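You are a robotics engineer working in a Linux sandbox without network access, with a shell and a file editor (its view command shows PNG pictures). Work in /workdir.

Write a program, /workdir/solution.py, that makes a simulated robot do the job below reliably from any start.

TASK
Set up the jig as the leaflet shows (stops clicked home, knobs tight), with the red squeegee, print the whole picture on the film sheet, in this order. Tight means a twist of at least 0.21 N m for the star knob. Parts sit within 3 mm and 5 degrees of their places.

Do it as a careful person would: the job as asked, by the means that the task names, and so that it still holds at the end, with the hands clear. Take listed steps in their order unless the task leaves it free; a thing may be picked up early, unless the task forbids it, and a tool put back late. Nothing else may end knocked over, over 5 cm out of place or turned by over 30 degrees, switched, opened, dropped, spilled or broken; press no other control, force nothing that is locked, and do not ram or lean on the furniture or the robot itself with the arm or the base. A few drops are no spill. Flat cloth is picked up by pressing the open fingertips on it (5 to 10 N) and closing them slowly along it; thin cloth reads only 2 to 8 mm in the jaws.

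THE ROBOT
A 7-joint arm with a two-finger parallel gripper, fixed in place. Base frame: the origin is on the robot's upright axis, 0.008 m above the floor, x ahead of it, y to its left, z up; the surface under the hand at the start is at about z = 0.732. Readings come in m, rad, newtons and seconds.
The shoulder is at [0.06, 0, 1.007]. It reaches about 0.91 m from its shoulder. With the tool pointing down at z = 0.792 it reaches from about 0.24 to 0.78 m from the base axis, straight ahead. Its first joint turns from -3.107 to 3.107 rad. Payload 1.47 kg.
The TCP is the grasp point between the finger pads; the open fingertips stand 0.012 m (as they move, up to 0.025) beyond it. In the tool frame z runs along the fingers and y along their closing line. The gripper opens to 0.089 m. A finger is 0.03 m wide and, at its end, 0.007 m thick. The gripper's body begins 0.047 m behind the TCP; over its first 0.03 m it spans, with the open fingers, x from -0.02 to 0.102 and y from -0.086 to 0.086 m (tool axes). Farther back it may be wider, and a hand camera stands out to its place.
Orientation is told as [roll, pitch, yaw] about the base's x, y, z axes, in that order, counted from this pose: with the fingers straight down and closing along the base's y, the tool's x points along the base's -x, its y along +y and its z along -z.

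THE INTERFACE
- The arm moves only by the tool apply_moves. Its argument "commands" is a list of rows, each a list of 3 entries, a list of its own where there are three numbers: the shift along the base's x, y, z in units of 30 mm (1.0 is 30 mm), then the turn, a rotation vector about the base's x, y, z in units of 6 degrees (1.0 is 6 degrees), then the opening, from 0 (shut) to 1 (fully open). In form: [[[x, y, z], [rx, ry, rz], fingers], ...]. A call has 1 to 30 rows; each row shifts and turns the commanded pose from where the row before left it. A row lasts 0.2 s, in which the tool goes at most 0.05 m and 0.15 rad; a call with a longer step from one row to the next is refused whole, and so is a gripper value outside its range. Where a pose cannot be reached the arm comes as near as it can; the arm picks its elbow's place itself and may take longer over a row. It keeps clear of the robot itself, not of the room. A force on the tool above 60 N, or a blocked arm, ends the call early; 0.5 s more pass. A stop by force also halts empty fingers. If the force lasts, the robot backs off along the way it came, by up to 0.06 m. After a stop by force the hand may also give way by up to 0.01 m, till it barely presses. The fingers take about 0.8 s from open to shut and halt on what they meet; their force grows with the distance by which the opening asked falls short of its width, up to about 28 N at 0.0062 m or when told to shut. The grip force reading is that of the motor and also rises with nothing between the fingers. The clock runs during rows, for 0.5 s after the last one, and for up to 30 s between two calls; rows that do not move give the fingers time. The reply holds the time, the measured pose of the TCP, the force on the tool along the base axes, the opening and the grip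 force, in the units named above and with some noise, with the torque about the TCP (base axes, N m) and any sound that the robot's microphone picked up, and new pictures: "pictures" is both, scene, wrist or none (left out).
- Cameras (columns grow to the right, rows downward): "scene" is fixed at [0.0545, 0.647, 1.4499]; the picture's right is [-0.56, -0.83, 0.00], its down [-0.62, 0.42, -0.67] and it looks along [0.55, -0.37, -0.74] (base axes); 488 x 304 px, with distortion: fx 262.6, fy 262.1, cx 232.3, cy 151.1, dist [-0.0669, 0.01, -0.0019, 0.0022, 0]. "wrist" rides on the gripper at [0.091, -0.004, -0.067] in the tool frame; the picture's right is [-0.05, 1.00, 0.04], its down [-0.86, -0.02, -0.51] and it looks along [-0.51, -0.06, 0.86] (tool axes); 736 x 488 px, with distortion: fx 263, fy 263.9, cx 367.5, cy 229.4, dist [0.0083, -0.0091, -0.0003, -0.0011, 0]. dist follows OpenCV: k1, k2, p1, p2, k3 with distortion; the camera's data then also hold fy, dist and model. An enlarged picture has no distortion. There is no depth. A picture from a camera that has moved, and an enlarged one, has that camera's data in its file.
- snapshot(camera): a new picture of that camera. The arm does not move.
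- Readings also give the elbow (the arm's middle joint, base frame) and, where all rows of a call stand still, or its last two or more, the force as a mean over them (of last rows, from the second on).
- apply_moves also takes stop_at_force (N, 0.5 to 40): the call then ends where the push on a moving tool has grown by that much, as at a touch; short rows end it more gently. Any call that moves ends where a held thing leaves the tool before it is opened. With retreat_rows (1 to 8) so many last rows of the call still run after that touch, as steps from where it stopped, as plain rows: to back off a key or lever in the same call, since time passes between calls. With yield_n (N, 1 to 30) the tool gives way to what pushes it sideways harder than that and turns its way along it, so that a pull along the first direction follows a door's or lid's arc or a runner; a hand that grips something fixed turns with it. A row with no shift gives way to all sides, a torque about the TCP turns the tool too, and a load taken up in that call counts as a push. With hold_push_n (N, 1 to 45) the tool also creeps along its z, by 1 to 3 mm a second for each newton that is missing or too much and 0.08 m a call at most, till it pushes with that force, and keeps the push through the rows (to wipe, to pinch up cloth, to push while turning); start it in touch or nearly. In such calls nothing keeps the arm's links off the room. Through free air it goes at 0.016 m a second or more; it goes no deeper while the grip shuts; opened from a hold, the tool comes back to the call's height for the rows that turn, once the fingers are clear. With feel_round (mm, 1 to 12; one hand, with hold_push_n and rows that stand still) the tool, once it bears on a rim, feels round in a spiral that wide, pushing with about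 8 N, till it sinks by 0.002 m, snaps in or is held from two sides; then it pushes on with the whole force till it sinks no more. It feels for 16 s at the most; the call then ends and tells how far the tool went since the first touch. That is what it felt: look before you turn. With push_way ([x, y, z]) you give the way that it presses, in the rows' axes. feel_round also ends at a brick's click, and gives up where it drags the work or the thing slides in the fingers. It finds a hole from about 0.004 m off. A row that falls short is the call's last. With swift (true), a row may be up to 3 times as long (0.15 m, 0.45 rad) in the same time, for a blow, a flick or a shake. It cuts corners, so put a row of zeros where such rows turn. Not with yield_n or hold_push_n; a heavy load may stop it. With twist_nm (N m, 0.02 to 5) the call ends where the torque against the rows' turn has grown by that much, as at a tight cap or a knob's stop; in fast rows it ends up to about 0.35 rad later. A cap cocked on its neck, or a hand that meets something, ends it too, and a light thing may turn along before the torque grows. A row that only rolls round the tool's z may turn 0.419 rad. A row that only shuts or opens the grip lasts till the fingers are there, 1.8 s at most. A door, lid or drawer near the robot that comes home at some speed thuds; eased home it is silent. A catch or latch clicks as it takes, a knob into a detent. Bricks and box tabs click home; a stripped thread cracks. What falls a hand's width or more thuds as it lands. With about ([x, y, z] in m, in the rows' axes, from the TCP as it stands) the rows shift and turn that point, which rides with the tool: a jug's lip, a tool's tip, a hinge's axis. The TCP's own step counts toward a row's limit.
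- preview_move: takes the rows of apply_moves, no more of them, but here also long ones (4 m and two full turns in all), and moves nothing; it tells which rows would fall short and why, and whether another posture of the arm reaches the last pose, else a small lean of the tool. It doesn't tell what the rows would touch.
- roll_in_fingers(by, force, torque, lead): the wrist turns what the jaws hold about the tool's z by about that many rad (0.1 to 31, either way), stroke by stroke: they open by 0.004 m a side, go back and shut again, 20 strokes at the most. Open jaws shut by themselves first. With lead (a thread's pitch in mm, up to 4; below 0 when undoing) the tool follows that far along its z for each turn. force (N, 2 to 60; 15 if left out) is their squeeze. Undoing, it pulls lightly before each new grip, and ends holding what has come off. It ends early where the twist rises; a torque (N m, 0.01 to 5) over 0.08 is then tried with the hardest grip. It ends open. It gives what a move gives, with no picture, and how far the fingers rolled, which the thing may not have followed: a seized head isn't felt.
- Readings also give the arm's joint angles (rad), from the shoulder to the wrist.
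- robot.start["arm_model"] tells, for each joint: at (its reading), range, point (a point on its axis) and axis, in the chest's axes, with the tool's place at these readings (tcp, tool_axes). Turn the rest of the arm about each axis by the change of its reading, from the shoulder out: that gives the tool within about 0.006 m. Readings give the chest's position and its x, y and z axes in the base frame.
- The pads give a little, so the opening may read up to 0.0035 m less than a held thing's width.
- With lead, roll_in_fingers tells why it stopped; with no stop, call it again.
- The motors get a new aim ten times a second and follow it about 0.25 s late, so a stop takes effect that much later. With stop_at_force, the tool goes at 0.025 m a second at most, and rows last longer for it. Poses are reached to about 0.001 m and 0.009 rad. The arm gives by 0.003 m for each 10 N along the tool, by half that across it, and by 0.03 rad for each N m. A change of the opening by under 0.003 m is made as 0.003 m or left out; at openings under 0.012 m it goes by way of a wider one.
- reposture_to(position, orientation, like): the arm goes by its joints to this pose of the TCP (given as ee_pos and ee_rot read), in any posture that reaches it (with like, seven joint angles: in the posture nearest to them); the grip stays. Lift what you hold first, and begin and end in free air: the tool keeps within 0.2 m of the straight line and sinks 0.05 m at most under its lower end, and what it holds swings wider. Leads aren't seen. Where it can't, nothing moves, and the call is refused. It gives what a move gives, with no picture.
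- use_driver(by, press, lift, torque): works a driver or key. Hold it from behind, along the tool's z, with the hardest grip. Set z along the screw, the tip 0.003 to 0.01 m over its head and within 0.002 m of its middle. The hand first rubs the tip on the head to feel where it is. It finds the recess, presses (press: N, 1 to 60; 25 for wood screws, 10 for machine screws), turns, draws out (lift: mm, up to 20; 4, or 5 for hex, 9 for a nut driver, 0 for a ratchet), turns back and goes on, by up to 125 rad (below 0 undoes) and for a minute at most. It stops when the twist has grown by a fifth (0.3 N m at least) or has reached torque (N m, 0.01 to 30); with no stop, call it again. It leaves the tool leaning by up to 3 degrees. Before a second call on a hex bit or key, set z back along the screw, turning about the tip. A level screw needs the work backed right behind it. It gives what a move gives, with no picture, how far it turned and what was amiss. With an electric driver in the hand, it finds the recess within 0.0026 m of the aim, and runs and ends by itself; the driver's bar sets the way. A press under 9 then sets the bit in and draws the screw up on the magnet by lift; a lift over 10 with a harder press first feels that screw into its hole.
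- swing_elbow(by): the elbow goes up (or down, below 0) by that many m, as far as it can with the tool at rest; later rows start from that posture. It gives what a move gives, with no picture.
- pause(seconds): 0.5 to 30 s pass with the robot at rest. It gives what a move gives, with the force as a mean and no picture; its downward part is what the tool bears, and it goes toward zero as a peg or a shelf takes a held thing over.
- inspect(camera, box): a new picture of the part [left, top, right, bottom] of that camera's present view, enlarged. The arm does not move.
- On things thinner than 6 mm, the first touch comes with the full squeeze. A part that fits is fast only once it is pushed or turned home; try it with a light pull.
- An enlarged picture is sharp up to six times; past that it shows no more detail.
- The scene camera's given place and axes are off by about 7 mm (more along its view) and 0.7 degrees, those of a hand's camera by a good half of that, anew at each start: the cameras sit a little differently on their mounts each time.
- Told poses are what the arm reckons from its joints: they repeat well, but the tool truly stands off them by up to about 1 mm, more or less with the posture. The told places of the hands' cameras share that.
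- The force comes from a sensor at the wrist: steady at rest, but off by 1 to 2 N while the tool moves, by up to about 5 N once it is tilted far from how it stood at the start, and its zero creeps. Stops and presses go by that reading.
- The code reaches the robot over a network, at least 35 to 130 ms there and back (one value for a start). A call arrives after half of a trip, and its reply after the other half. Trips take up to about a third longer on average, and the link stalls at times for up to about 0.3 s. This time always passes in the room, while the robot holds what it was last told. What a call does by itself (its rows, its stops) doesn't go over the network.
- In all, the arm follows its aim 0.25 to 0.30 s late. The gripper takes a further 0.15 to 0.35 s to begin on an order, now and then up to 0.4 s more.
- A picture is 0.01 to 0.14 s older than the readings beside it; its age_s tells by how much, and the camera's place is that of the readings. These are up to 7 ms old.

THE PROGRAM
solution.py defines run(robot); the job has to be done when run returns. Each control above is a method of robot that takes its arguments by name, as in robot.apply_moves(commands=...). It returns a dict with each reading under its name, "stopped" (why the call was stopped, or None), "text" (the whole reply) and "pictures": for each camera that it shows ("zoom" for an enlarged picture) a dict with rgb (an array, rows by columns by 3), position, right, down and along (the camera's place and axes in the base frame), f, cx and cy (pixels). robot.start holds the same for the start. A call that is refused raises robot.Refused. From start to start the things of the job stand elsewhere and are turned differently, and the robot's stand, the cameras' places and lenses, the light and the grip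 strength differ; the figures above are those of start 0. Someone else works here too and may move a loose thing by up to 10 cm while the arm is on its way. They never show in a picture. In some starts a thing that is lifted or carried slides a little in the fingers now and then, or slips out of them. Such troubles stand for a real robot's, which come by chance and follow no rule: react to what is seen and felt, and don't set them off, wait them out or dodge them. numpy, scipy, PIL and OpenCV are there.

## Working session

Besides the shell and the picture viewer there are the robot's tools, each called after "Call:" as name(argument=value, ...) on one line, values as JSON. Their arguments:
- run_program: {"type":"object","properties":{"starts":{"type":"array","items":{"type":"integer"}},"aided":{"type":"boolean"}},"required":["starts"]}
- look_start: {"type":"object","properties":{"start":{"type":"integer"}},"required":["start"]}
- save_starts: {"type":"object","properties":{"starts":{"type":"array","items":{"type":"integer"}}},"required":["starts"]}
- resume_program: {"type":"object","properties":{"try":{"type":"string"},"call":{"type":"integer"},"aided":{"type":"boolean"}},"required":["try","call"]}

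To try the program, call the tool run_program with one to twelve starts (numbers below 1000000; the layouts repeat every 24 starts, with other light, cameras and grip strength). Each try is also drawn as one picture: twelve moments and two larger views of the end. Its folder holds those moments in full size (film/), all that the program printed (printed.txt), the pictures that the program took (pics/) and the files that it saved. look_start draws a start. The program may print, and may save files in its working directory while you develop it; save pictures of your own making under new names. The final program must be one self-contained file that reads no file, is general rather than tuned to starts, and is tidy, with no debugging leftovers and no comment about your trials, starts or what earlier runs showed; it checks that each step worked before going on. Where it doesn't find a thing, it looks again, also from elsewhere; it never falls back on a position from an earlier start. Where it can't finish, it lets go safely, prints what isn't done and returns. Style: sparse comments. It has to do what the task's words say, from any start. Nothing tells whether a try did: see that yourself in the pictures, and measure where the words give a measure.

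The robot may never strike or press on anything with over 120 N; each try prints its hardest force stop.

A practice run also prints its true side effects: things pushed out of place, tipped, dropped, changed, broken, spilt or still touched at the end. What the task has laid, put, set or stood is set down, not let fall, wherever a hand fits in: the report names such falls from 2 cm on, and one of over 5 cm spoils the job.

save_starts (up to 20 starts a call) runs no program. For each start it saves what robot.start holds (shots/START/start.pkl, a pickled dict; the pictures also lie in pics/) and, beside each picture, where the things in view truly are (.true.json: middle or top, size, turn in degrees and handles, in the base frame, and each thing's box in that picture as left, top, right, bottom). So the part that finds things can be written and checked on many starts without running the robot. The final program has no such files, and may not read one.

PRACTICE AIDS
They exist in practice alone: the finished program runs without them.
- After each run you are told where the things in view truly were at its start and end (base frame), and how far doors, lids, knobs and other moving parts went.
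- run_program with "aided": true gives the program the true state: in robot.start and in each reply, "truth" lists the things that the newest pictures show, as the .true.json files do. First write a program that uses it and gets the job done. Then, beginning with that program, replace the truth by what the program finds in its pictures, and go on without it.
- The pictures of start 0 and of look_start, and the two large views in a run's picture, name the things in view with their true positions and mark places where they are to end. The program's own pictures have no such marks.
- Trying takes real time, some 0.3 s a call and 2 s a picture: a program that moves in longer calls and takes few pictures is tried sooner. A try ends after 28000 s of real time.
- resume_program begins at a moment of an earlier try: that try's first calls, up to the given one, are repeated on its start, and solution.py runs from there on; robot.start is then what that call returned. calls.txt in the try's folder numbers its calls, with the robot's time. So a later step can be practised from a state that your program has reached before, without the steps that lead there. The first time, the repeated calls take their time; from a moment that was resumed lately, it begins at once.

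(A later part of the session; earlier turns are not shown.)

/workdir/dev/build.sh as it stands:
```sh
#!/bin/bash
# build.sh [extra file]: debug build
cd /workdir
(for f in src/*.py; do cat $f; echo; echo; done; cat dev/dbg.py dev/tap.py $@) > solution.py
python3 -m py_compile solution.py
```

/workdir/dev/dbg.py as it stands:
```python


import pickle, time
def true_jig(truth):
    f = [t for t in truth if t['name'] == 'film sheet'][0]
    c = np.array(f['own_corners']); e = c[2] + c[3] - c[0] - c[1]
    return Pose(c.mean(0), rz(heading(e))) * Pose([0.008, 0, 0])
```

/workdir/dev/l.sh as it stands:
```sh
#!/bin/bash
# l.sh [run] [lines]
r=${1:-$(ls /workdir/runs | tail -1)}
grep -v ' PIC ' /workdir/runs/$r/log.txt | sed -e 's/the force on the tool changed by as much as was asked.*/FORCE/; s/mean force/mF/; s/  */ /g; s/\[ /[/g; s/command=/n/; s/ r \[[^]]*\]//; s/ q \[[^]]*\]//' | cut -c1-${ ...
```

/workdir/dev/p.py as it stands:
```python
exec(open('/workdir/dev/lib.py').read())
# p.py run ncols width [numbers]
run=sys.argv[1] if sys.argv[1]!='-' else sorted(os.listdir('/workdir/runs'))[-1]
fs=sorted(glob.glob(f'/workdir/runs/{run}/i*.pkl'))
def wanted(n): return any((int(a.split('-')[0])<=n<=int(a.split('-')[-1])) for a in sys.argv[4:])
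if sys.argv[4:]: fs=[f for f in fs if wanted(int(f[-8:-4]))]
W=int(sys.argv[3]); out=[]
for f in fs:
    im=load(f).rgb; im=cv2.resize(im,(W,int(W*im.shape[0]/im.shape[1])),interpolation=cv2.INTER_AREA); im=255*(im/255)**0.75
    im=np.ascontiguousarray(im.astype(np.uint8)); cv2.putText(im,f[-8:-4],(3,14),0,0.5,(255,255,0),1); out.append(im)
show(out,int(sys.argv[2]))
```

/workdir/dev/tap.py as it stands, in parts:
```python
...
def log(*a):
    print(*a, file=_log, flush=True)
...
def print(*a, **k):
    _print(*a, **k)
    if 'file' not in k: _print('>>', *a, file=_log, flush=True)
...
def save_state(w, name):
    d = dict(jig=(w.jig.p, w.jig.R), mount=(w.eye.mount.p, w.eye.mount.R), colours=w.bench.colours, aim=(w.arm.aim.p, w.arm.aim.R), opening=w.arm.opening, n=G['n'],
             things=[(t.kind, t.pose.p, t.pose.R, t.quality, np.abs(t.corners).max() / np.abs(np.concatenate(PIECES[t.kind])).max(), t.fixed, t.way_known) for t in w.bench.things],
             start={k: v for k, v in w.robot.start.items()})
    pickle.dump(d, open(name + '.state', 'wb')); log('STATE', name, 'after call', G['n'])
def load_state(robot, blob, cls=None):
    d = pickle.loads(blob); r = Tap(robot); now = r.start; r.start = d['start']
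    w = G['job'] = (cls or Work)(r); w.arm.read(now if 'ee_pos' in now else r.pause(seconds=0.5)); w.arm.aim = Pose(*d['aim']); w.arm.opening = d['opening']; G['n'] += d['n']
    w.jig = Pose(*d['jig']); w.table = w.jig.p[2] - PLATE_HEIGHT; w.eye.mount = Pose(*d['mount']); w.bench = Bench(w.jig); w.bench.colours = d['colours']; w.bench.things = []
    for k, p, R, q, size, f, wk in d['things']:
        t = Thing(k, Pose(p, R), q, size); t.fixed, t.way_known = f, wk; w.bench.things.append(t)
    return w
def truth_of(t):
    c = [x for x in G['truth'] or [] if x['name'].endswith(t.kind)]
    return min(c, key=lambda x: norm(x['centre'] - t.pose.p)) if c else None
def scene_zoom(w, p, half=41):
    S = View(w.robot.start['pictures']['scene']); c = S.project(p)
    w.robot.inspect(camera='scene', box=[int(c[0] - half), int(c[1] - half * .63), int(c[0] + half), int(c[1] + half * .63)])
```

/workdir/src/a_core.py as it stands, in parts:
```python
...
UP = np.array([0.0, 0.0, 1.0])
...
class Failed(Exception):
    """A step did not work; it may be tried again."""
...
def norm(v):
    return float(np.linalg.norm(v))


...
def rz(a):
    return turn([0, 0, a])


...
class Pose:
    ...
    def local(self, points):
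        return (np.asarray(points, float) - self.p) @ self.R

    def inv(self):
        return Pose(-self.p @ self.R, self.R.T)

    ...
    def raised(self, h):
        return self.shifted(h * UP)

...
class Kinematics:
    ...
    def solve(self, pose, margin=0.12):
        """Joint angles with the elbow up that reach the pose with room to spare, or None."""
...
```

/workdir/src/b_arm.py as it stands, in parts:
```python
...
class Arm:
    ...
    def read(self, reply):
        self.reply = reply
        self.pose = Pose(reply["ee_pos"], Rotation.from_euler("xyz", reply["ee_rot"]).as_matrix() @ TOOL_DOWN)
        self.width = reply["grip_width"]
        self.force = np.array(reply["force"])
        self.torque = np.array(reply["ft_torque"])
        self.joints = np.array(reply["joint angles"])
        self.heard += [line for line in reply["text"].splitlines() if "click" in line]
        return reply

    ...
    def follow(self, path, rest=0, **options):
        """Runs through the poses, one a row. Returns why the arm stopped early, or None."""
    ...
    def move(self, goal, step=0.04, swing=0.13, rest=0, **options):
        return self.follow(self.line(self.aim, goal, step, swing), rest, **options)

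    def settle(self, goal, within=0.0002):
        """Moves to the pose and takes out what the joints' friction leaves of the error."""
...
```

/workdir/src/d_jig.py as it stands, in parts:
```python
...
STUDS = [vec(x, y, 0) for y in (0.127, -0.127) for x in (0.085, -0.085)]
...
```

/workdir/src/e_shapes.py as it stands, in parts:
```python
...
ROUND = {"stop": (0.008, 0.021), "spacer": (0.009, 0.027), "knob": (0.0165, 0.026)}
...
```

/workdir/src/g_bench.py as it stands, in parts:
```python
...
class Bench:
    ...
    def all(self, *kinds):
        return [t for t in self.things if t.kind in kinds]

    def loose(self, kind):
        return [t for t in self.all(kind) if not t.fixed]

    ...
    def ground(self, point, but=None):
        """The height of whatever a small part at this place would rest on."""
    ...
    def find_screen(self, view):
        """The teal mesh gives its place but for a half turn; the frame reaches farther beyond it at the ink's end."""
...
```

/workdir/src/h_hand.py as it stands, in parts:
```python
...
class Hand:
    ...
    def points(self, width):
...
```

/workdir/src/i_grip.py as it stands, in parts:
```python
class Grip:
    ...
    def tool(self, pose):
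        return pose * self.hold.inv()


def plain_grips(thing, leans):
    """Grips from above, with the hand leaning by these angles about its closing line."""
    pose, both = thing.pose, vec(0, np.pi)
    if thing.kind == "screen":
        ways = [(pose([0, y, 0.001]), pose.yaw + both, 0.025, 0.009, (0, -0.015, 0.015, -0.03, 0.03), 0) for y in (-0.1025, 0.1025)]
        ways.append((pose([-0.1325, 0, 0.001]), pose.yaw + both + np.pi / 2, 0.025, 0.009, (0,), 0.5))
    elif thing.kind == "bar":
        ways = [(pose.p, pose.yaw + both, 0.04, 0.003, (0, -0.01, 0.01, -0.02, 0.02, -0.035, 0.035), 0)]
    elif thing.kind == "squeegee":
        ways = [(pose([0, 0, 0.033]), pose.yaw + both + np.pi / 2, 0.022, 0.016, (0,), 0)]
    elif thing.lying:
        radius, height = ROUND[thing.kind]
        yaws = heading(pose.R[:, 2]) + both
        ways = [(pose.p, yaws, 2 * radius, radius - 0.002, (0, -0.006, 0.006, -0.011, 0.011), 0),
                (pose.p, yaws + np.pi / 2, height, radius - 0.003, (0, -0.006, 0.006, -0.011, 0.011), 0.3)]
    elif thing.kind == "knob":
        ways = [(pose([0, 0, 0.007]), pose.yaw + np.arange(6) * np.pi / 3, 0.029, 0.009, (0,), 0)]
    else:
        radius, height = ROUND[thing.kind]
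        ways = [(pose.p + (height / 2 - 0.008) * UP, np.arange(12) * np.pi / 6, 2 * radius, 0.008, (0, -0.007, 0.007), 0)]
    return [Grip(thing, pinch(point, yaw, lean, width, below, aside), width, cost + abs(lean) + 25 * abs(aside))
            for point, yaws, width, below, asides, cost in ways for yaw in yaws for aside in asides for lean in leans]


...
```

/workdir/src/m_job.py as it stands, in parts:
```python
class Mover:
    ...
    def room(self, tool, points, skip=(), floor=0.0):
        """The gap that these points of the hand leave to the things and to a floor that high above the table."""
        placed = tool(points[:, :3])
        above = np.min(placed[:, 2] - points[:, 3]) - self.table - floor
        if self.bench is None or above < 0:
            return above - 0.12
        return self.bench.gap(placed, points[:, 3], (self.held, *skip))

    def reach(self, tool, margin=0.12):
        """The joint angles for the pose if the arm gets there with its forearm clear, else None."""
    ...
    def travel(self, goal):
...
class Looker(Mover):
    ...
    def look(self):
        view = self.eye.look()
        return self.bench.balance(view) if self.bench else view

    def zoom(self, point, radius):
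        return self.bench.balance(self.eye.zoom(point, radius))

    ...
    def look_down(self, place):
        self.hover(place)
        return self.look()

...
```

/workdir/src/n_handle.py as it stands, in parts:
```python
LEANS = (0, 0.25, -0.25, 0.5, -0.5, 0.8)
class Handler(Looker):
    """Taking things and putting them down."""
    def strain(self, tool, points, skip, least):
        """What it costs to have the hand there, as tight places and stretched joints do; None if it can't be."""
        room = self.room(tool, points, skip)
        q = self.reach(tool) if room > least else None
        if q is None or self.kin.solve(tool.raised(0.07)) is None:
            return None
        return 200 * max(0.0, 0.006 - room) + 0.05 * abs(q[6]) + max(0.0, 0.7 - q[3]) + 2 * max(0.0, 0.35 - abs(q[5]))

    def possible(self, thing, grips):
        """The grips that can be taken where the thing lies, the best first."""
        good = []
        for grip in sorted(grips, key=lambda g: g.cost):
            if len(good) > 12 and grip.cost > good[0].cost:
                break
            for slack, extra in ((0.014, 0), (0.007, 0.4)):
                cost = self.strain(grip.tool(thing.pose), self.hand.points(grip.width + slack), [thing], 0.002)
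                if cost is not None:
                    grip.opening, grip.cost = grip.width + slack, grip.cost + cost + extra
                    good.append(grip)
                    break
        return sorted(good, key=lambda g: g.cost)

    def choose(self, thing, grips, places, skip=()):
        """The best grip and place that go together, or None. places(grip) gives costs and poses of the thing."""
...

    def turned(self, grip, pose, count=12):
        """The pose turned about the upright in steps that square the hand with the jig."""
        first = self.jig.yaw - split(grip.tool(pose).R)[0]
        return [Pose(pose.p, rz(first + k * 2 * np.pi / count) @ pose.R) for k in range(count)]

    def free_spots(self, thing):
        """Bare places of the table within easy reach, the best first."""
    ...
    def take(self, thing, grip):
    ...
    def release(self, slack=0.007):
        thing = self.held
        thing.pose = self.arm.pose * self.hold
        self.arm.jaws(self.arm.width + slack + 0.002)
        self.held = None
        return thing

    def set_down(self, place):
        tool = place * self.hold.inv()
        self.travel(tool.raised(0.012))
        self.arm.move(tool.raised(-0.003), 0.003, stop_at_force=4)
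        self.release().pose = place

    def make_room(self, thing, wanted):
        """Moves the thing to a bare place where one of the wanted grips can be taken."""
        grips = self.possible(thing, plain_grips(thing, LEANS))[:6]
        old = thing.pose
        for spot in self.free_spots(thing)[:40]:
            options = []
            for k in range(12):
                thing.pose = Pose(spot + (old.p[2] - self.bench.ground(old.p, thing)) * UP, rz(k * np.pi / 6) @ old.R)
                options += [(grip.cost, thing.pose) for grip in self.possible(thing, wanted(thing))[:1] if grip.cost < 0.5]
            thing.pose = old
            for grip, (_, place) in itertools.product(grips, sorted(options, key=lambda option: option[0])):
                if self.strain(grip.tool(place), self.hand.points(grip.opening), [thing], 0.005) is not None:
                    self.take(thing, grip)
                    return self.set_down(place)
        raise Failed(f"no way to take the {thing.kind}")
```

```bash
cd /workdir; dev/l.sh; python3 dev/p.py - 4 400
```

```text
42 116s make_room/take/travel n30 p [94.8 -316.3 132. ] F [-0.6 0.2 -0.4] T [-0.03 -0.12 -0.01] w34.8 g0.1
43 118s make_room/take/travel n6 p [75. -341.3 52.5] F [-0.7 0.1 -0.3] T [0. -0.11 0. ] w34.8 g0.1
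refit 1.0 1.0 0.9912412762641907 [-0.4343 0.3543 0. ] [0. 0. 0.0191]
45 119s make_room/take n2 p [74.2 -341. 32.7] F [-0.6 0. -0.4] T [-0.01 -0.1 0.01] w34.8 g0.1
46 121s make_room/take/move n6 stop_at=6 p [74.4 -340.7 12.5] F [-0.5 0.2 0. ] T [-0.04 -0.07 -0.01] w34.8 g0.1
47 122s make_room/take/jaws n1 p [74.4 -340.7 12.5] F [-0.5 0.2 -0.3] T [-0.03 -0.08 -0.01] w20.8 g28.2 mF: [-0.6, 0.02, -0.16]
48 129s make_room/set_down/travel n30 p [65.1 -321.1 57.8] F [-0.6 0.2 -0.3] T [-0.04 -0.1 0. ] w20.8 g27.6
49 136s make_room/set_down/travel n30 p [54.6 -300. 57.6] F [-0.4 0.2 -0.1] T [-0.03 -0.07 0. ] w20.8 g27.6
50 137s make_room/set_down/travel n6 p [54.6 -298.6 24.4] F [-0.7 0.3 -0.4] T [-0.05 -0.12 0.02] w20.8 g27.7
51 139s make_room/set_down/move n6 stop_at=4 p [54.6 -298.7 12.7] F [-0.6 0.4 -0.1] T [-0.07 -0.09 0. ] w20.8 g28.2 stopped in row 6: FORCE
52 141s make_room/set_down/release/jaws n1 p [54.6 -298.8 12.7] F [-0.7 0.4 -0.3] T [-0.05 -0.11 0. ] w30.4 g0.1 mF: [-0.64, 0.39, -0.19]
room 43.18343544006348
choose 0.19649338722229004
53 147s take/travel n26 p [46.1 -309.7 49.5] F [-1.6 -1.1 0.6] T [0.01 -0.1 -0.07] w30.4 g0.0
refit 0.975 1.0 0.9735279679298401 [1.9234 0.1447 0. ] [0. 0. 0.0115]
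55 148s take n2 p [48.2 -309.8 29.8] F [-1.6 -1. 0.7] T [0.01 -0.08 -0.07] w30.4 g0.1
56 150s take/move n6 stop_at=6 p [47.8 -310.2 9.7] F [-1.4 -1.1 0.4] T [0.04 -0.09 -0.03] w30.4 g0.1
57 151s take/jaws n1 p [47.4 -309.7 9.6] F [-1.6 -1. 0.3] T [0.05 -0.11 -0.07] w15.6 g27.7 mF: [-1.55, -1.18, 0.41]
hold [-0.0091 -0. 0.0221] [-0.542 -0.0003 -0.8404]
60 158s travel n30 p [152.4 79.5 111. ] F [-0.1 0.1 -0.1] T [-0.01 -0.03 0.01] w15.6 g27.6
61 160s travel n4 p [152.1 79.2 53.8] F [-0.1 0.2 0.2] T [-0.01 0. -0.01] w15.6 g28.1
62 161s settle/move n3 p [152.1 79.7 40.8] F [-0.4 0.1 0. ] T [-0.01 -0.05 0.03] w15.6 g27.9
63 162s settle n1 p [152.1 79.7 41. ] F [-0.2 0.1 0. ] T [-0. -0.03 0.01] w15.6 g27.6
64 162s settle n1 p [153. 78.8 40.9] F [-0.4 0.4 0. ] T [-0.04 -0.05 0.03] w15.6 g27.9
65 163s settle n1 p [153.6 79.7 40.8] F [-0.1 0.2 0.2] T [0.02 -0.02 0. ] w15.6 g27.8
66 164s settle n1 p [152.7 80.4 42. ] F [-0.2 0.3 0.1] T [-0.01 -0.02 0.02] w15.6 g28.4
67 165s settle n1 p [153.9 79.3 40.6] F [-0.2 0.3 0. ] T [-0.05 -0.03 0.02] w15.6 g28.6
STATE s2 after call 69
70 169s move n19 stop_at=6 p [153.2 79.1 29.6] F [-0.6 0. 0.6] T [-0.02 -0.03 0.03] w15.6 g27.7 stopped in row 17: FORCE
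z 0.005529025603763671
{'name': 'register stop', 'centre': [0.648, 0.214, 0.766], 'size': [0.016, 0.016, 0.021], 'yaw': 72.0, 'tilt': 2, 'foot_top_z': [0.755, 0.776]}
72 170s release/jaws n1 p [153.2 79.1 29.6] F [-0.3 0.1 0.1] T [-0. -0.04 0.03] w24.4 g0.1 mF: [-0.33, 0.29, 0.29]
73 175s travel n20 p [153.2 60.5 64.7] F [-0.5 0.4 0.1] T [-0.07 -0.06 -0.01] w24.4 g0.1
{'name': 'register stop', 'centre': [0.648, 0.214, 0.762], 'size': [0.016, 0.016, 0.021], 'yaw': 70.0, 'tilt': 0, 'foot_top_z': [0.751, 0.772]}
75 176s jaws n1 p [153.2 60.6 64.7] F [-0.3 0.2 0.4] T [-0.04 -0.05 -0.01] w0.0 g22.8 mF: [-0.43, 0.21, 0.25]
76 181s move n29 stop_at=4 p [153.6 61. 46.4] F [-0.5 0.3 0.2] T [-0.05 -0.07 -0.01] w0.0 g23.0 heard: snap stopped in row 22: FORCE
77 184s move n29 stop_at=15 p [153.6 60.8 46. ] F [-1.1 0.2 1.7] T [-0.06 -0.02 -0.02] w0.0 g22.6 stopped in row 11: FORCE
78 188s move n29 stop_at=30 p [153.7 61.2 45.9] F [-2.8 -0.5 4.1] T [-0.07 0.01 0. ] w0.0 g21.5 stopped in row 18: FORCE
79 194s move n29 stop_at=40 p [154. 61.6 45.9] F [-2.5 -0.1 4.2] T [-0.08 0.03 -0.01] w0.0 g21.9 stopped in row 25: FORCE
80 195s move n1 p [151.9 59.1 61.6] F [-0.5 0.3 -0.6] T [-0.05 -0.07 -0.01] w0.0 g22.6
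81 196s jaws n1 p [152.2 59.1 63.6] F [-0.6 0.3 0.3] T [-0.06 -0.07 -0.01] w30.0 g0.0 mF: [-0.46, 0.29, 0.32]
{'name': 'register stop', 'centre': [0.648, 0.214, 0.761], 'size': [0.016, 0.016, 0.021], 'yaw': 70.0, 'tilt': 0, 'foot_top_z': [0.75, 0.771]}
STATE s3 after call 82
```

View /workdir/v/a.png

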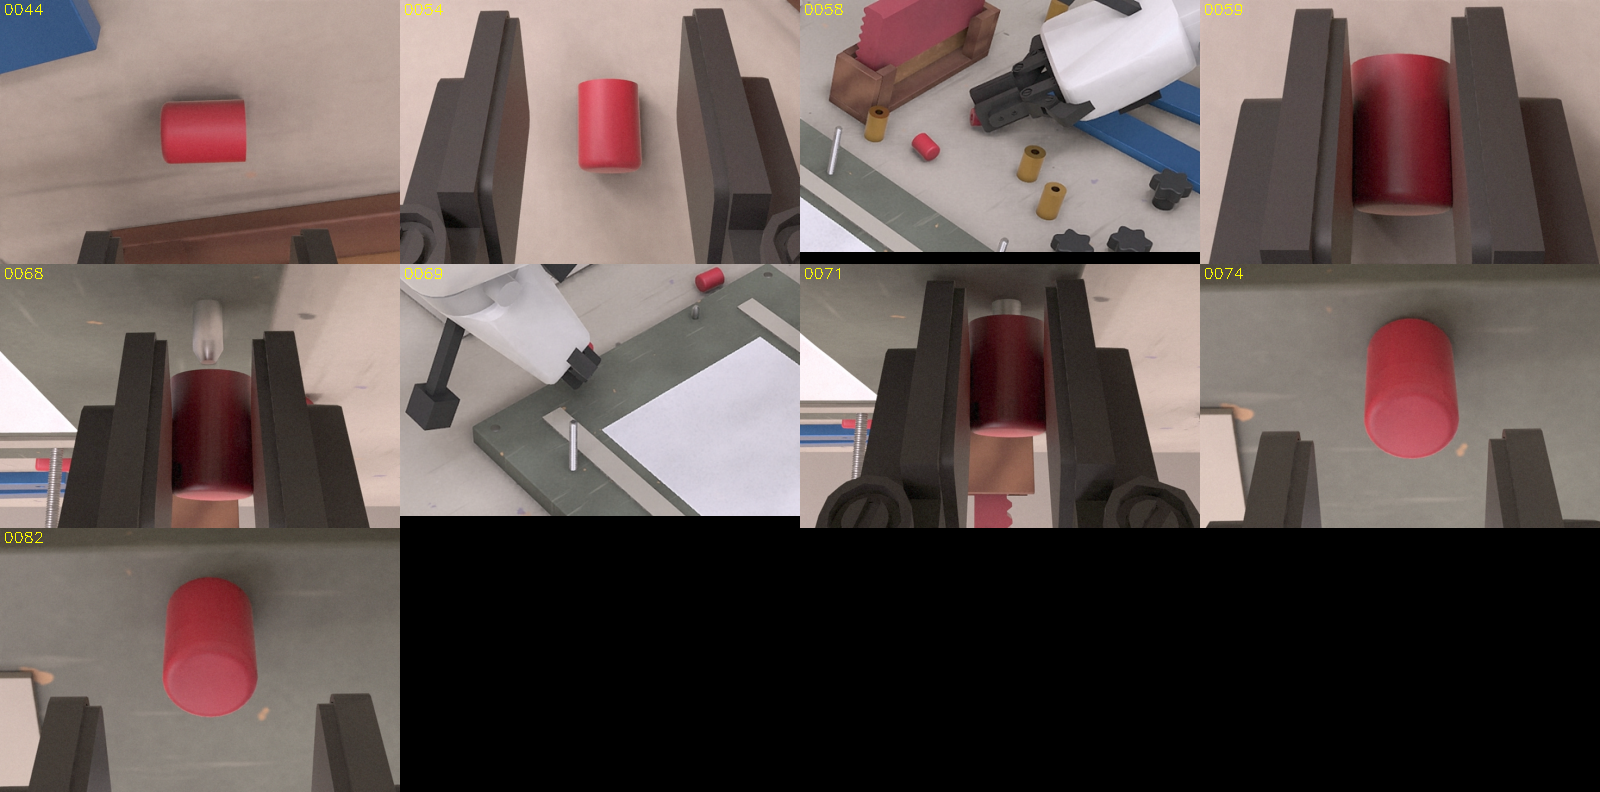

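```bash
cd /workdir
sed -i 's/if "click" in line/if line.startswith("heard")/' src/b_arm.py
cat > dev/x1.py <<'E'
class Work(Handler):
    def refit(s,t):
        if t.kind in ROUND: return Handler.refit(s,t)
        s.look(); log(truth_of(t),t.pose.p)
def jt(w,t):
    x=truth_of(t); log('TRUTH',t.kind,(w.jig.local(x['centre'])*1000).round(1),x['yaw']-np.degrees(w.jig.yaw),x['tilt'],x['foot_top_z'],{k:v for k,v in x.items() if k not in('centre','yaw','tilt','foot_top_z','size','name','box')})
def run(robot):
    w=load_state(robot,open('/workdir/runs/012_start0/s3.state','rb').read()); arm=w.arm; J=w.jig; B=w.bench
    t=B.all('screen')[0]
    place=J*Pose([-0.002,-0.002,0.0155])
    grip,_=w.choose(t,plain_grips(t,LEANS),lambda g:[(0,place)])
    w.take(t,grip); log('hold',w.hold.p); w.look()
    arm.move(arm.aim.raised(0.03),0.01,rest=2); w.look(); jt(w,t)
    P=place*w.hold.inv(); w.travel(P.raised(0.055)); w.look(); jt(w,t); scene_zoom(w,J.p,80)
    arm.move(P.raised(-0.002),0.005,stop_at_force=8,rest=2); w.look(); jt(w,t)
    w.release(); v=w.look_down(J([0,0,0.28])); s=B.find_screen(v); log(J.local(s.pose.p),s.pose.yaw-J.yaw); jt(w,t); t.pose=s.pose; t.fixed=True
    save_state(w,'s4')
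    for st in STUDS[2:]:
        t=min(B.loose('spacer'),key=lambda t:norm(t.pose.p-J.p-[-.05,0,0])); stud=J(st)
        grip,place=w.choose(t,plain_grips(t,(0,)),lambda g:[(0,p) for p in w.turned(g,Pose(stud+UP*0.0145))])
        w.take(t,grip); P=place*w.hold.inv(); log('hold',w.hold.p)
        w.travel(P.raised(0.058)); w.zoom(stud+UP*0.06,0.03); log('err',(arm.pose.p-arm.aim.p)*1000)
        arm.move(P.raised(-0.003),0.003,stop_at_force=5); log('z',arm.pose.p[2]-P.p[2])
        if arm.pose.p[2]-P.p[2]>0.01:
            arm.follow([arm.aim],rest=2,hold_push_n=8,feel_round=4); arm.aim=arm.pose
            arm.move(arm.aim.raised(P.p[2]-0.003-arm.aim.p[2]),0.003,stop_at_force=5); log('z',arm.pose.p[2]-P.p[2])
        w.release(); t.fixed=True; arm.move(arm.aim.raised(0.05)); w.zoom(stud+UP*0.03,0.03); jt(w,t)
    save_state(w,'s5')
    t=min(B.loose('bar'),key=lambda t:norm(t.pose.p-J.p))
    grip,place=w.choose(t,plain_grips(t,(0,)),lambda g:[(0,J*Pose([0,-0.127,0.0325],rz(a))) for a in (0,np.pi)])
    w.take(t,grip); P=place*w.hold.inv(); log('hold',w.hold.p); w.look()
    w.travel(P.raised(0.032)); w.look(); w.zoom(arm.pose([0.085,0,0.025]),0.02); jt(w,t)
    arm.move(P.raised(-0.003),0.003,stop_at_force=5); log('z',arm.pose.p[2]-P.p[2]); w.look(); w.zoom(arm.pose([0.085,0,0.025]),0.02)
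    scene_zoom(w,arm.pose.p,60)
    save_state(w,'s6')
E
dev/build.sh dev/x1.py
```

```text
(no output)
```

Call:
resume_program(try="012_start0", call=82, aided=true)

```text
start 0: the program crashed; ended at 197 s after 0 calls; force stops 0; side effects: none; picture: runs/013_start0/film.png
truly, at the start (base frame, m): teal printing screen middle [0.483, 0.517, 0.745], turned 56.0 degrees; brass spacer middle [0.624, -0.059, 0.746], turned 92.0 degrees; brass spacer middle [0.466, -0.109, 0.746], turned -10.0 degrees; brass spacer middle [0.508, -0.131, 0.746], turned 160.0 degrees; brass spacer middle [0.651, -0.326, 0.746], turned 72.0 degrees; clamp bar middle [0.465, -0.247, 0.737], turned -82.0 degrees; clamp bar middle [0.487, -0.328, 0.737], turned -73.0 degrees; register stop middle [0.601, -0.192, 0.74], turned -80.0 degrees; register stop middle [0.58, -0.079, 0.74], turned 170.0 degrees; star knob middle [0.418, -0.199, 0.745], turned 90.0 degrees; star knob middle [0.415, -0.074, 0.745], turned -97.0 degrees; star knob middle [0.392, -0.115, 0.745], turned 98.0 degrees; star knob middle [0.649, -0.411, 0.745], turned -14.0 degrees; red squeegee middle [0.667, -0.146, 0.789], turned -86.0 degrees; film sheet middle [0.492, 0.141, 0.75], its own corners [[0.375, 0.218, 0.75], [0.389, 0.048, 0.75], [0.608, 0.065, 0.75], [0.595, 0.235, 0.75]], 100% lying open
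truly, at the end (base frame, m): teal printing screen middle [0.483, 0.517, 0.745], turned 56.0 degrees; brass spacer middle [0.624, -0.059, 0.746], turned 92.0 degrees; brass spacer middle [0.466, -0.109, 0.746], turned -10.0 degrees; brass spacer middle [0.508, -0.131, 0.746], turned 160.0 degrees; brass spacer middle [0.651, -0.326, 0.746], turned 72.0 degrees; clamp bar middle [0.465, -0.247, 0.737], turned -82.0 degrees; clamp bar middle [0.487, -0.328, 0.737], turned -73.0 degrees; register stop middle [0.648, 0.214, 0.761], turned 69.0 degrees; register stop middle [0.58, -0.079, 0.74], turned 170.0 degrees; register stop middle [0.698, 0.045, 0.74], turned 89.0 degrees; star knob middle [0.418, -0.199, 0.745], turned 90.0 degrees; star knob middle [0.415, -0.074, 0.745], turned -97.0 degrees; star knob middle [0.392, -0.115, 0.745], turned 98.0 degrees; star knob middle [0.649, -0.411, 0.745], turned -14.0 degrees; red squeegee middle [0.667, -0.146, 0.789], turned -86.0 degrees; film sheet middle [0.492, 0.141, 0.75], its own corners [[0.375, 0.218, 0.75], [0.389, 0.048, 0.75], [0.608, 0.065, 0.75], [0.595, 0.235, 0.75]], 100% lying open
Traceback (most recent call last):
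  File "solution.py", line 1360, in run
    grip,_=w.choose(t,plain_grips(t,LEANS),lambda g:[(0,place)])
    ^^^^^^
TypeError: cannot unpack non-iterable NoneType object
```

```bash
cd /workdir; dev/l.sh "" 90; python3 dev/p.py - 4 400
```

```text
Traceback (most recent call last):
  File "/workdir/dev/p.py", line 11, in <module>
    show(out,int(sys.argv[2]))
    ~~~~^^^^^^^^^^^^^^^^^^^^^^
  File "<string>", line 13, in show
ValueError: max() iterable argument is empty
```

View /workdir/v/a.png

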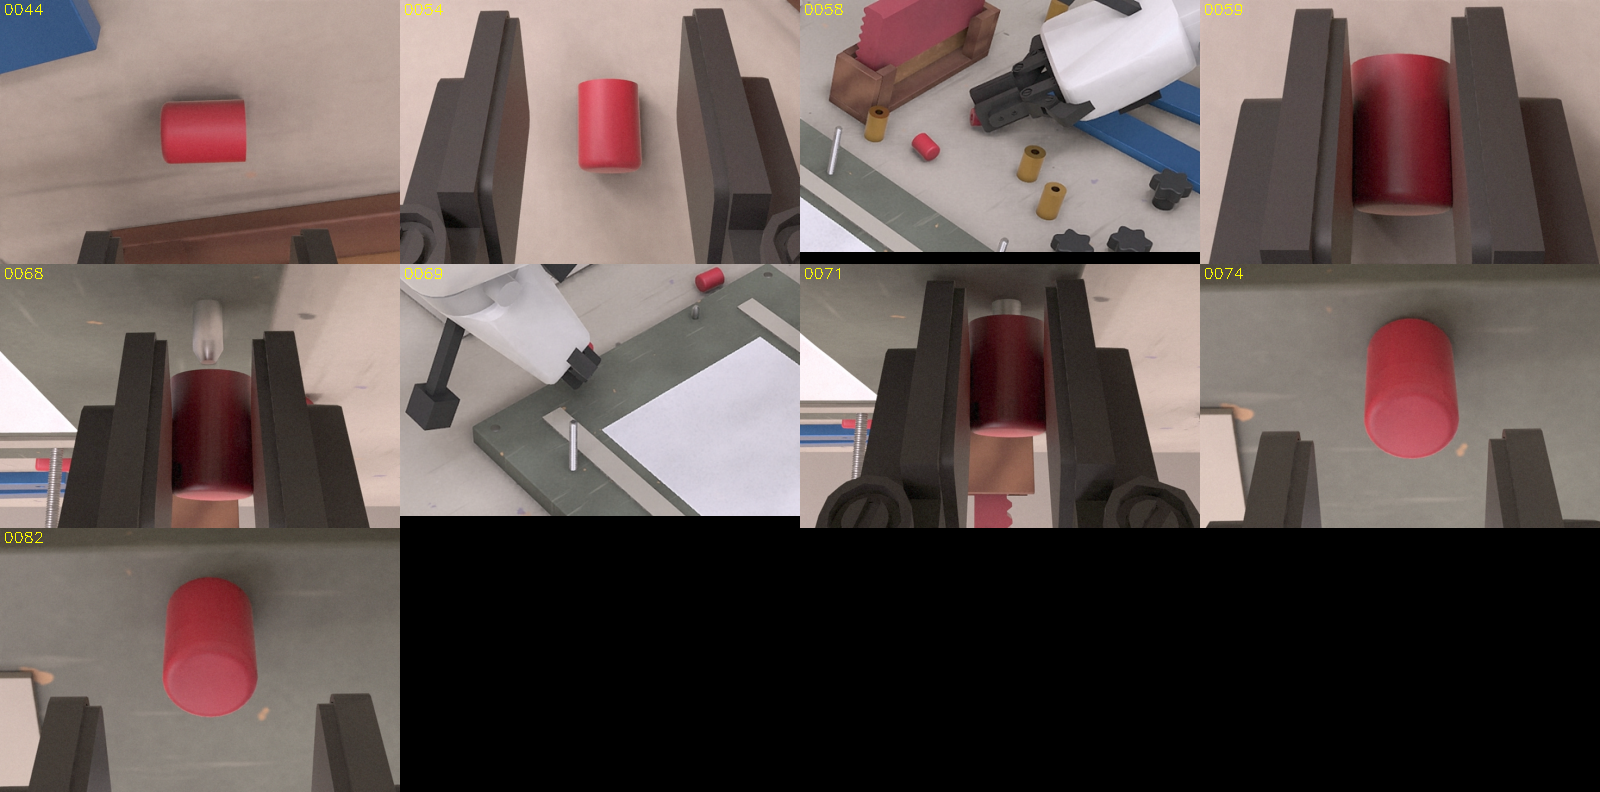

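```bash
cd /workdir && cat >> dev/lib.py <<'E'
def offline(path,cls):
    cwd=os.getcwd(); os.chdir('/tmp'); exec(open('/workdir/dev/tap.py').read(),globals()); os.chdir(cwd)
    globals()['log']=_print; globals()['print']=_print
    blob=open(path,'rb').read()
    class R: start=pickle.loads(blob)['start']; Refused=ValueError
    return load_state(R,blob,cls)
E
cat > /tmp/a.py <<'E'
exec(open('dev/lib.py').read())
w=offline('runs/012_start0/s3.state',Handler); J=w.jig; B=w.bench
t=B.all('screen')[0]; place=J*Pose([-0.002,-0.002,0.0155])
for g in plain_grips(t,(0,))[::5]:
    P=w.hand.points(0.039)
    print(g.hold.p,w.room(g.tool(t.pose),P,[t]),w.kin.solve(g.tool(t.pose),-1),w.room(g.tool(place),P,[t]),w.kin.solve(g.tool(place),-1))
E
python3 /tmp/a.py
```

```text
[0.     0.1025 0.0169] 0.03 None 0.008413175433424125 [ 0.0848  0.2534  0.      2.3271 -0.0001  0.5611 -3.1391]
[ 0.     -0.1025  0.0169] 0.03 None 0.008413175433424125 [ 0.0846  0.2533  0.      2.3272 -0.0001  0.5611  0.0022]
[ 0.     -0.1025  0.0169] 0.03 [ 0.8671  0.6009  0.      1.8377 -0.0001  0.7029  1.461 ] -0.0023333333333332568 [ 0.5135  0.3676  0.      2.1504 -0.0001  0.6235 -2.7105]
[0.     0.1025 0.0169] 0.03 [ 0.8671  0.6012  0.      1.8372 -0.0001  0.7031 -1.6807] -0.00233333333333334 [ 0.5133  0.3675  0.      2.1507 -0.0001  0.6234  0.4309]
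[ 0.     -0.1325  0.0169] 0.03 [ 0.6923  1.0479  0.      1.0346 -0.0001  1.0591 -0.2848] 0.008413175433424125 [ 0.3995 -0.0556  0.      2.7428 -0.0001  0.4543  1.8879]
```

```bash
cd /workdir && python3 - <<'E'
s=open('src/n_handle.py').read()
a=s.index('    def possible'); b=s.index('    def turned')
s=s[:a]+'''    def effort(self, thing, grip):
        """What it costs to take the thing with this grip; sets how wide the fingers open for it."""
        for slack, extra in ((0.014, 0), (0.007, 0.4)):
            cost = self.strain(grip.tool(thing.pose), self.hand.points(grip.width + slack), [thing], 0.002)
            if cost < np.inf:
                grip.opening = grip.width + slack
                return grip.cost + cost + extra
        return np.inf

    def choose(self, thing, grips, places, most=3.0):
        """The best grip and place that go together, or None. places(grip) gives poses for the thing."""
        best = None
        for grip in sorted(grips, key=lambda g: g.cost):
            effort = self.effort(thing, grip) if grip.cost < most else np.inf
            for place in places(grip) if effort < most else ():
                cost = effort + self.strain(grip.tool(place), self.hand.points(grip.width + 0.009), [thing], 0.0015)
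                if cost < most:
                    most, best = cost, (grip, place)
        return best

'''+s[b:]
s=s.replace('''as tight places and stretched joints do; None if it can't be."""''','''as tight places and stretched joints do."""''').replace('''raised(0.07)) is None:
            return None''','''raised(0.05)) is None:
            return np.inf''')
a=s.index('    def make_room')
s=s[:a]+'''    def make_room(self, thing, wanted):
        """Moves the thing to a bare place where one of the wanted grips can be taken."""
        rise = thing.pose.p[2] - self.bench.ground(thing.pose.p, thing)
        for spot in self.free_spots(thing)[:40]:
            old, places = thing.pose, []
            for k in range(12):
                thing.pose = Pose(spot + rise * UP, rz(k * np.pi / 6) @ old.R)
                if any(self.effort(thing, grip) < 0.4 for grip in wanted(thing)):
                    places.append(thing.pose)
            thing.pose = old
            plan = places and self.choose(thing, plain_grips(thing, LEANS), lambda grip: places)
            if plan:
                self.take(thing, plan[0])
                return self.set_down(plan[1])
        raise Failed(f"no way to take the {thing.kind}")
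'''
open('src/n_handle.py','w').write(s)
E
cat > /tmp/a.py <<'E'
exec(open('dev/lib.py').read())
w=offline('runs/012_start0/s3.state',Handler); J=w.jig; B=w.bench
t=B.all('screen')[0]; place=J*Pose([-0.002,-0.002,0.0155]); t0=time.time()
g,_=w.choose(t,plain_grips(t,LEANS),lambda g:[place]); print(g.hold.p,g.hold.R,time.time()-t0); t.pose=place
for st in STUDS[2:]:
    t=min(B.loose('spacer'),key=lambda t:norm(t.pose.p-J.p-[-.05,0,0])); stud=J(st)
    g,place=w.choose(t,plain_grips(t,(0,)),lambda g:w.turned(g,Pose(stud+UP*0.0145)));print(g.hold.p,time.time()-t0); t.pose=place;t.fixed=True
t=min(B.loose('bar'),key=lambda t:norm(t.pose.p-J.p))
g,place=w.choose(t,plain_grips(t,(0,)),lambda g:[J*Pose([0,-0.127,0.0325],rz(a)) for a in (0,np.pi)]);print(g.hold.p,time.time()-t0)
E
python3 /tmp/a.py
```

```text
[ 0.     -0.1325  0.0169] [[-0. -1.  0.]
 [-1. -0.  0.]
 [ 0.  0. -1.]] 0.3316035270690918
[0.007  0.     0.0225] 2.2590630054473877Traceback (most recent call last):
  File "/tmp/a.py", line 7, in <module>
    g,place=w.choose(t,plain_grips(t,(0,)),lambda g:w.turned(g,Pose(stud+UP*0.0145)));print(g.hold.p,time.time()-t0); t.pose=place;t.fixed=True
    ^^^^^^^
TypeError: cannot unpack non-iterable NoneType object
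```

```bash
cd /workdir && sed -i 's/0.008, (0, -0.007, 0.007), 0)/0.008, (0, -0.008, 0.008), 0)/' src/i_grip.py && python3 /tmp/a.py && sed -i 's/lambda g:\[(0,place)\]/lambda g:[place]/; s/lambda g:\[(0,p) for p in w.turned(g,Pose(stud+UP\*0.0145))\]/lambda g:w.turned(g,Pose(stud+UP*0.0145))/; s/\[(0,J\*Pose(\[0,-0.127,0.0325\],rz(a))) for/[J*Pose([0,-0.127,0.0325],rz(a)) for/; s/Pose(\[-0.002,-0.002,0.0155\])/Pose([-0.001,-0.001,0.0155])/' dev/x1.py && dev/build.sh dev/x1.py
```

```text
[ 0.     -0.1325  0.0169] [[-0. -1.  0.]
 [-1. -0.  0.]
 [ 0.  0. -1.]] 0.3395693302154541
[-0.008  -0.      0.0225] 2.3203399181365967
Traceback (most recent call last):
  File "/tmp/a.py", line 7, in <module>
    g,place=w.choose(t,plain_grips(t,(0,)),lambda g:w.turned(g,Pose(stud+UP*0.0145)));print(g.hold.p,time.time()-t0); t.pose=place;t.fixed=True
    ^^^^^^^
TypeError: cannot unpack non-iterable NoneType object
```

Call:
resume_program(try="012_start0", call=82, aided=true)

```text
start 0: the program crashed; ended at 197 s after 0 calls; force stops 0; side effects: none; picture: runs/014_start0/film.png
truly, at the start (base frame, m): teal printing screen middle [0.483, 0.517, 0.745], turned 56.0 degrees; brass spacer middle [0.624, -0.059, 0.746], turned 92.0 degrees; brass spacer middle [0.466, -0.109, 0.746], turned -10.0 degrees; brass spacer middle [0.508, -0.131, 0.746], turned 160.0 degrees; brass spacer middle [0.651, -0.326, 0.746], turned 72.0 degrees; clamp bar middle [0.465, -0.247, 0.737], turned -82.0 degrees; clamp bar middle [0.487, -0.328, 0.737], turned -73.0 degrees; register stop middle [0.601, -0.192, 0.74], turned -80.0 degrees; register stop middle [0.58, -0.079, 0.74], turned 170.0 degrees; star knob middle [0.418, -0.199, 0.745], turned 90.0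 degrees; star knob middle [0.415, -0.074, 0.745], turned -97.0 degrees; star knob middle [0.392, -0.115, 0.745], turned 98.0 degrees; star knob middle [0.649, -0.411, 0.745], turned -14.0 degrees; red squeegee middle [0.667, -0.146, 0.789], turned -86.0 degrees; film sheet middle [0.492, 0.141, 0.75], its own corners [[0.375, 0.218, 0.75], [0.389, 0.048, 0.75], [0.608, 0.065, 0.75], [0.595, 0.235, 0.75]], 100% lying open
truly, at the end (base frame, m): teal printing screen middle [0.483, 0.517, 0.745], turned 56.0 degrees; brass spacer middle [0.624, -0.059, 0.746], turned 92.0 degrees; brass spacer middle [0.466, -0.109, 0.746], turned -10.0 degrees; brass spacer middle [0.508, -0.131, 0.746], turned 160.0 degrees; brass spacer middle [0.651, -0.326, 0.746], turned 72.0 degrees; clamp bar middle [0.465, -0.247, 0.737], turned -82.0 degrees; clamp bar middle [0.487, -0.328, 0.737], turned -73.0 degrees; register stop middle [0.648, 0.214, 0.761], turned 69.0 degrees; register stop middle [0.58, -0.079, 0.74], turned 170.0 degrees; register stop middle [0.698, 0.045, 0.74], turned 89.0 degrees; star knob middle [0.418, -0.199, 0.745], turned 90.0 degrees; star knob middle [0.415, -0.074, 0.745], turned -97.0 degrees; star knob middle [0.392, -0.115, 0.745], turned 98.0 degrees; star knob middle [0.649, -0.411, 0.745], turned -14.0 degrees; red squeegee middle [0.667, -0.146, 0.789], turned -86.0 degrees; film sheet middle [0.492, 0.141, 0.75], its own corners [[0.375, 0.218, 0.75], [0.389, 0.048, 0.75], [0.608, 0.065, 0.75], [0.595, 0.235, 0.75]], 100% lying open
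Traceback (most recent call last):
  File "solution.py", line 1360, in run
    grip,_=w.choose(t,plain_grips(t,LEANS),lambda g:[(0,place)])
    ^^^^^^
TypeError: cannot unpack non-iterable NoneType object
```

```bash
cd /workdir; dev/l.sh "" 90; python3 dev/p.py - 4 400
```

```text
Traceback (most recent call last):
  File "/workdir/dev/p.py", line 11, in <module>
    show(out,int(sys.argv[2]))
    ~~~~^^^^^^^^^^^^^^^^^^^^^^
  File "<string>", line 13, in show
ValueError: max() iterable argument is empty
```

```bash
cd /workdir && cat > /tmp/b.py <<'E'
exec(open('dev/lib.py').read())
w=offline('runs/012_start0/s3.state',Handler); J=w.jig; B=w.bench
t=B.all('screen')[0]; t.pose=J*Pose([-0.002,-0.002,0.0155])
t=sorted(B.loose('spacer'),key=lambda t:norm(t.pose.p-J.p-[-.05,0,0]))[1]
G_=plain_grips(t,(0,)); print([round(w.effort(t,g),2) for g in G_])
for st in STUDS[2:]:
  for g in G_[:3]:
    print([(round(w.room(g.tool(p),w.hand.points(.027),[t]),4),w.reach(g.tool(p)) is not None) for p in w.turned(g,Pose(J(st)+UP*.0145),4)])
E
python3 /tmp/b.py | sed 's/np.float64//g'
```

```text
[inf, inf, inf, inf, inf, inf, inf, inf, inf, inf, inf, inf, inf, inf, inf, inf, inf, inf, inf, inf, inf, inf, inf, inf, inf, inf, inf, inf, inf, inf, inf, inf, inf, inf, inf, inf]
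[((-0.0105), False), ((-0.0055), True), ((-0.0105), True), ((-0.0055), True)]
[((-0.0105), False), ((0.0025), True), ((-0.0105), True), ((-0.0115), True)]
[((-0.0105), False), ((-0.0115), True), ((-0.0105), True), ((0.0025), True)]
[((-0.0105), False), ((-0.0055), True), ((-0.0105), True), ((-0.0055), True)]
[((-0.0105), False), ((0.0025), True), ((-0.0105), True), ((-0.0115), True)]
[((-0.0105), False), ((-0.0115), True), ((-0.0105), True), ((0.0025), True)]
```

```bash
cd /workdir && sed -i 's/plain_grips(t,(0,)),lambda g:w.turned/plain_grips(t,LEANS),lambda g:w.turned/' /tmp/a.py && python3 /tmp/a.py; sed -i 's/lambda g:\[(0,place)\]/lambda g:[place]/; s/plain_grips(t,(0,)),lambda g:\[(0,p) for p in w.turned(g,Pose(stud+UP\*0.0145))\]/plain_grips(t,LEANS),lambda g:w.turned(g,Pose(stud+UP*0.0145))/; s/\[(0,J\*Pose(\[0,-0.127,0.0325\],rz(a))) for/[J*Pose([0,-0.127,0.0325],rz(a)) for/; s/Pose(\[-0.002,-0.002,0.0155\])/Pose([-0.001,-0.001,0.0155])/' dev/x1.py && dev/build.sh dev/x1.py
```

```text
[ 0.     -0.1325  0.0169] [[-0. -1.  0.]
 [-1. -0.  0.]
 [ 0.  0. -1.]] 0.33771300315856934
[-0.008  -0.      0.0225] 8.289974689483643
[0.0064 0.     0.028 ] 9.904600858688354
[0.     0.     0.0209] 10.0416419506073
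```

Call:
resume_program(try="012_start0", call=82, aided=true)

```text
start 0: the program crashed; ended at 271 s after 31 calls; force stops 0; side effects: none; picture: runs/015_start0/film.png
truly, at the start (base frame, m): teal printing screen middle [0.483, 0.517, 0.745], turned 56.0 degrees; brass spacer middle [0.624, -0.059, 0.746], turned 92.0 degrees; brass spacer middle [0.466, -0.109, 0.746], turned -10.0 degrees; brass spacer middle [0.508, -0.131, 0.746], turned 160.0 degrees; brass spacer middle [0.651, -0.326, 0.746], turned 72.0 degrees; clamp bar middle [0.465, -0.247, 0.737], turned -82.0 degrees; clamp bar middle [0.487, -0.328, 0.737], turned -73.0 degrees; register stop middle [0.601, -0.192, 0.74], turned -80.0 degrees; register stop middle [0.58, -0.079, 0.74], turned 170.0 degrees; star knob middle [0.418, -0.199, 0.745], turned 90.0 degrees; star knob middle [0.415, -0.074, 0.745], turned -97.0 degrees; star knob middle [0.392, -0.115, 0.745], turned 98.0 degrees; star knob middle [0.649, -0.411, 0.745], turned -14.0 degrees; red squeegee middle [0.667, -0.146, 0.789], turned -86.0 degrees; film sheet middle [0.492, 0.141, 0.75], its own corners [[0.375, 0.218, 0.75], [0.389, 0.048, 0.75], [0.608, 0.065, 0.75], [0.595, 0.235, 0.75]], 100% lying open
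truly, at the end (base frame, m): teal printing screen middle [0.5, 0.142, 0.765], turned -85.0 degrees; brass spacer middle [0.624, -0.059, 0.746], turned 92.0 degrees; brass spacer middle [0.595, 0.021, 0.764], turned -108.0 degrees; brass spacer middle [0.508, -0.131, 0.746], turned 160.0 degrees; brass spacer middle [0.651, -0.326, 0.746], turned 72.0 degrees; clamp bar middle [0.465, -0.247, 0.737], turned -82.0 degrees; clamp bar middle [0.487, -0.328, 0.737], turned -73.0 degrees; register stop middle [0.648, 0.214, 0.761], turned 69.0 degrees; register stop middle [0.58, -0.079, 0.74], turned 170.0 degrees; register stop middle [0.698, 0.045, 0.74], turned 89.0 degrees; star knob middle [0.418, -0.199, 0.745], turned 90.0 degrees; star knob middle [0.415, -0.074, 0.745], turned -97.0 degrees; star knob middle [0.392, -0.115, 0.745], turned 98.0 degrees; star knob middle [0.649, -0.411, 0.745], turned -14.0 degrees; red squeegee middle [0.667, -0.146, 0.789], turned -86.0 degrees; film sheet middle [0.492, 0.141, 0.75], its own corners [[0.375, 0.218, 0.75], [0.389, 0.048, 0.75], [0.608, 0.065, 0.75], [0.595, 0.235, 0.75]], 100% lying open
Traceback (most recent call last):
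  File "solution.py", line 1365, in run
    w.take(t,grip); P=place*w.hold.inv(); log('hold',w.hold.p)
    ~~~~~~^^^^^^^^
  File "solution.py", line 1240, in take
    self.travel(grip.tool(thing.pose).raised(0.04))
    ~~~~~~~~~~~^^^^^^^^^^^^^^^^^^^^^^^^^^^^^^^^^^^^
  File "solution.py", line 1090, in travel
    raise Failed(f"the arm did not arrive ({stopped})")
<run_path>.Failed: the arm did not arrive (None)
```

```bash
cd /workdir; dev/l.sh "" 90; python3 dev/p.py - 4 400
```

```text
83 199s take/travel n8 p [116.8 290.2 50.1] F [-0.3 0.3 0.2] T [-0.05 -0.03 -0.01] w38.9 g0.1
{'name': 'teal printing screen', 'centre': [0.483, 0.517, 0.745], 'size': [0.23, 0.29, 0.025], 'yaw': 56.0, 'tilt': 0, 'foot_top_z': [0.732, 0.757]} [0.4833 0.5161 0.7442]
85 200s take n2 p [117.2 289.9 30.2] F [-0.5 0.4 0.6] T [-0.07 -0.06 0. ] w38.9 g0.1
86 202s take/move n6 stop_at=6 p [117.1 290.3 10.5] F [-0.5 0.4 0.5] T [-0.07 -0.05 0. ] w38.9 g0.0
87 203s take/jaws n1 p [117.1 290.4 10.5] F [-0.5 0.5 0.3] T [-0.04 0.03 0.01] w24.8 g27.6 mF: [-0.59, 0.39, 0.41]
hold [0.0005 -0.1325 0.0167]
89 205s move n6 p [117.2 290.4 40.1] F [-0.6 0.2 -2.7] T [-0.27 -0.39 -0.02] w24.8 g28.2 mF: [-0.59, 0.31, -2.65]
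TRUTH screen [14. 374. 23.3] 51.27796236725257 1 [0.759, 0.787] {}
91 212s travel n30 p [-134.7 -0.5 99.6] F [-0.2 0.6 -2.7] T [-0.09 0.36 0. ] w24.8 g28.0
92 213s travel n2 p [-135. -0.4 85.3] F [-0.6 0.3 -2.6] T [-0.06 0.31 -0.02] w24.8 g27.8
TRUTH screen [-1.9 -0.9 68.3] -89.72203763274743 1 [0.804, 0.832] {}
95 216s move n14 stop_at=8 p [-134.9 -1.1 30.7] F [-1. 0.1 -0.5] T [-0.14 0.22 -0.04] w24.8 g28.1 mF: [-1.37, 0.05, 2.93] stopped in row 14: FORCE
TRUTH screen [-1.9 -0.9 15.3] -89.72203763274743 0 [0.752, 0.777] {}
97 218s release/jaws n1 p [-134. -0.5 30.9] F [-0.5 0.4 0.5] T [-0.08 -0.06 -0.01] w33.6 g0.1 mF: [-0.51, 0.37, -0.22]
98 222s look_down/hover/travel n19 p [-50.4 -10.6 178.4] F [-1.1 0.3 0. ] T [-0.04 -0.15 -0.05] w88.3 g0.1
screen 0.5079717 [np.float32(0.055862207), np.float32(0.2829349)] [np.float64(0.9948186528497409), np.float64(0.9948186528497409)]
[0.0005 -0.0007 0.0155] 0.004209825299708092
TRUTH screen [0.2 -0.1 15.3] -89.72203763274743 0 [0.752, 0.777] {}
STATE s4 after call 99
100 230s take/travel n11 p [-45.4 -253.8 58.2] F [-0.3 0.4 0.2] T [-0.06 -0.04 0. ] w32.4 g0.1
refit 0.9583333333333334 1.0 0.8547546863555908 [-2.3693 1.501 0. ] [0. 0. 0.6034]
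102 232s take n6 p [-47.1 -247.4 38.3] F [-0.4 0.4 0.3] T [-0.06 -0.04 -0.01] w32.4 g0.1
103 234s take/move n6 stop_at=6 p [-46.9 -247.4 18.6] F [-0.3 0.4 0.4] T [-0.07 -0.03 -0.01] w32.4 g0.0
104 235s take/jaws n1 p [-47. -247.3 18.4] F [-0.3 0.4 0.4] T [-0.07 -0.03 0. ] w17.3 g27.7 mF: [-0.32, 0.43, 0.45]
hold [-0.0084 -0. 0.0229]
105 241s travel n24 p [85.7 -135.3 95.6] F [-0.3 0.4 -0.2] T [-0.06 -0.03 -0.01] w17.3 g27.6
err [0.6087 0.1237 0.2002]
107 243s move n21 stop_at=5 p [85.3 -134.9 83.5] F [-1.1 0.5 -0.3] T [-0.05 -0.01 -0.01] w16.8 g27.7 stopped in row 6: FORCE
z 0.04610017709173597
108 263s n3 hold_pu=8 feel_ro=4 p [84.4 -135.9 35.6] F [-1.5 10.4 7.7] T [0.06 0.02 0.01] w16.8 g27.7 mF: [-1.14, 0.85, 6.6] the tool went since the first touch: [-0.0004, -0.0006, -0.0008]
109 263s move n1 stop_at=5 p [84.4 -136. 35.6] F [-2.4 10.6 9.7] T [0.09 0.06 0.01] w16.8 g27.9
z -0.0017998229082640815
110 265s release/jaws n1 p [84.3 -136. 35.5] F [-0.5 0.3 0.5] T [-0.06 -0.08 -0.01] w26.0 g0.0 mF: [-0.5, 0.44, 0.54]
111 266s move n2 p [82. -144.4 79.9] F [-0.2 0.3 0.4] T [-0.05 -0.03 -0.01] w26.0 g0.0
TRUTH spacer [84.9 -128.5 14.3] -112.72203763274743 0 [0.75, 0.777] {}
113 271s take/travel n13 p [95.2 -211.1 57.4] F [-0.4 0.5 0.1] T [-0.08 -0.05 -0.01] w31.9 g0.0
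```

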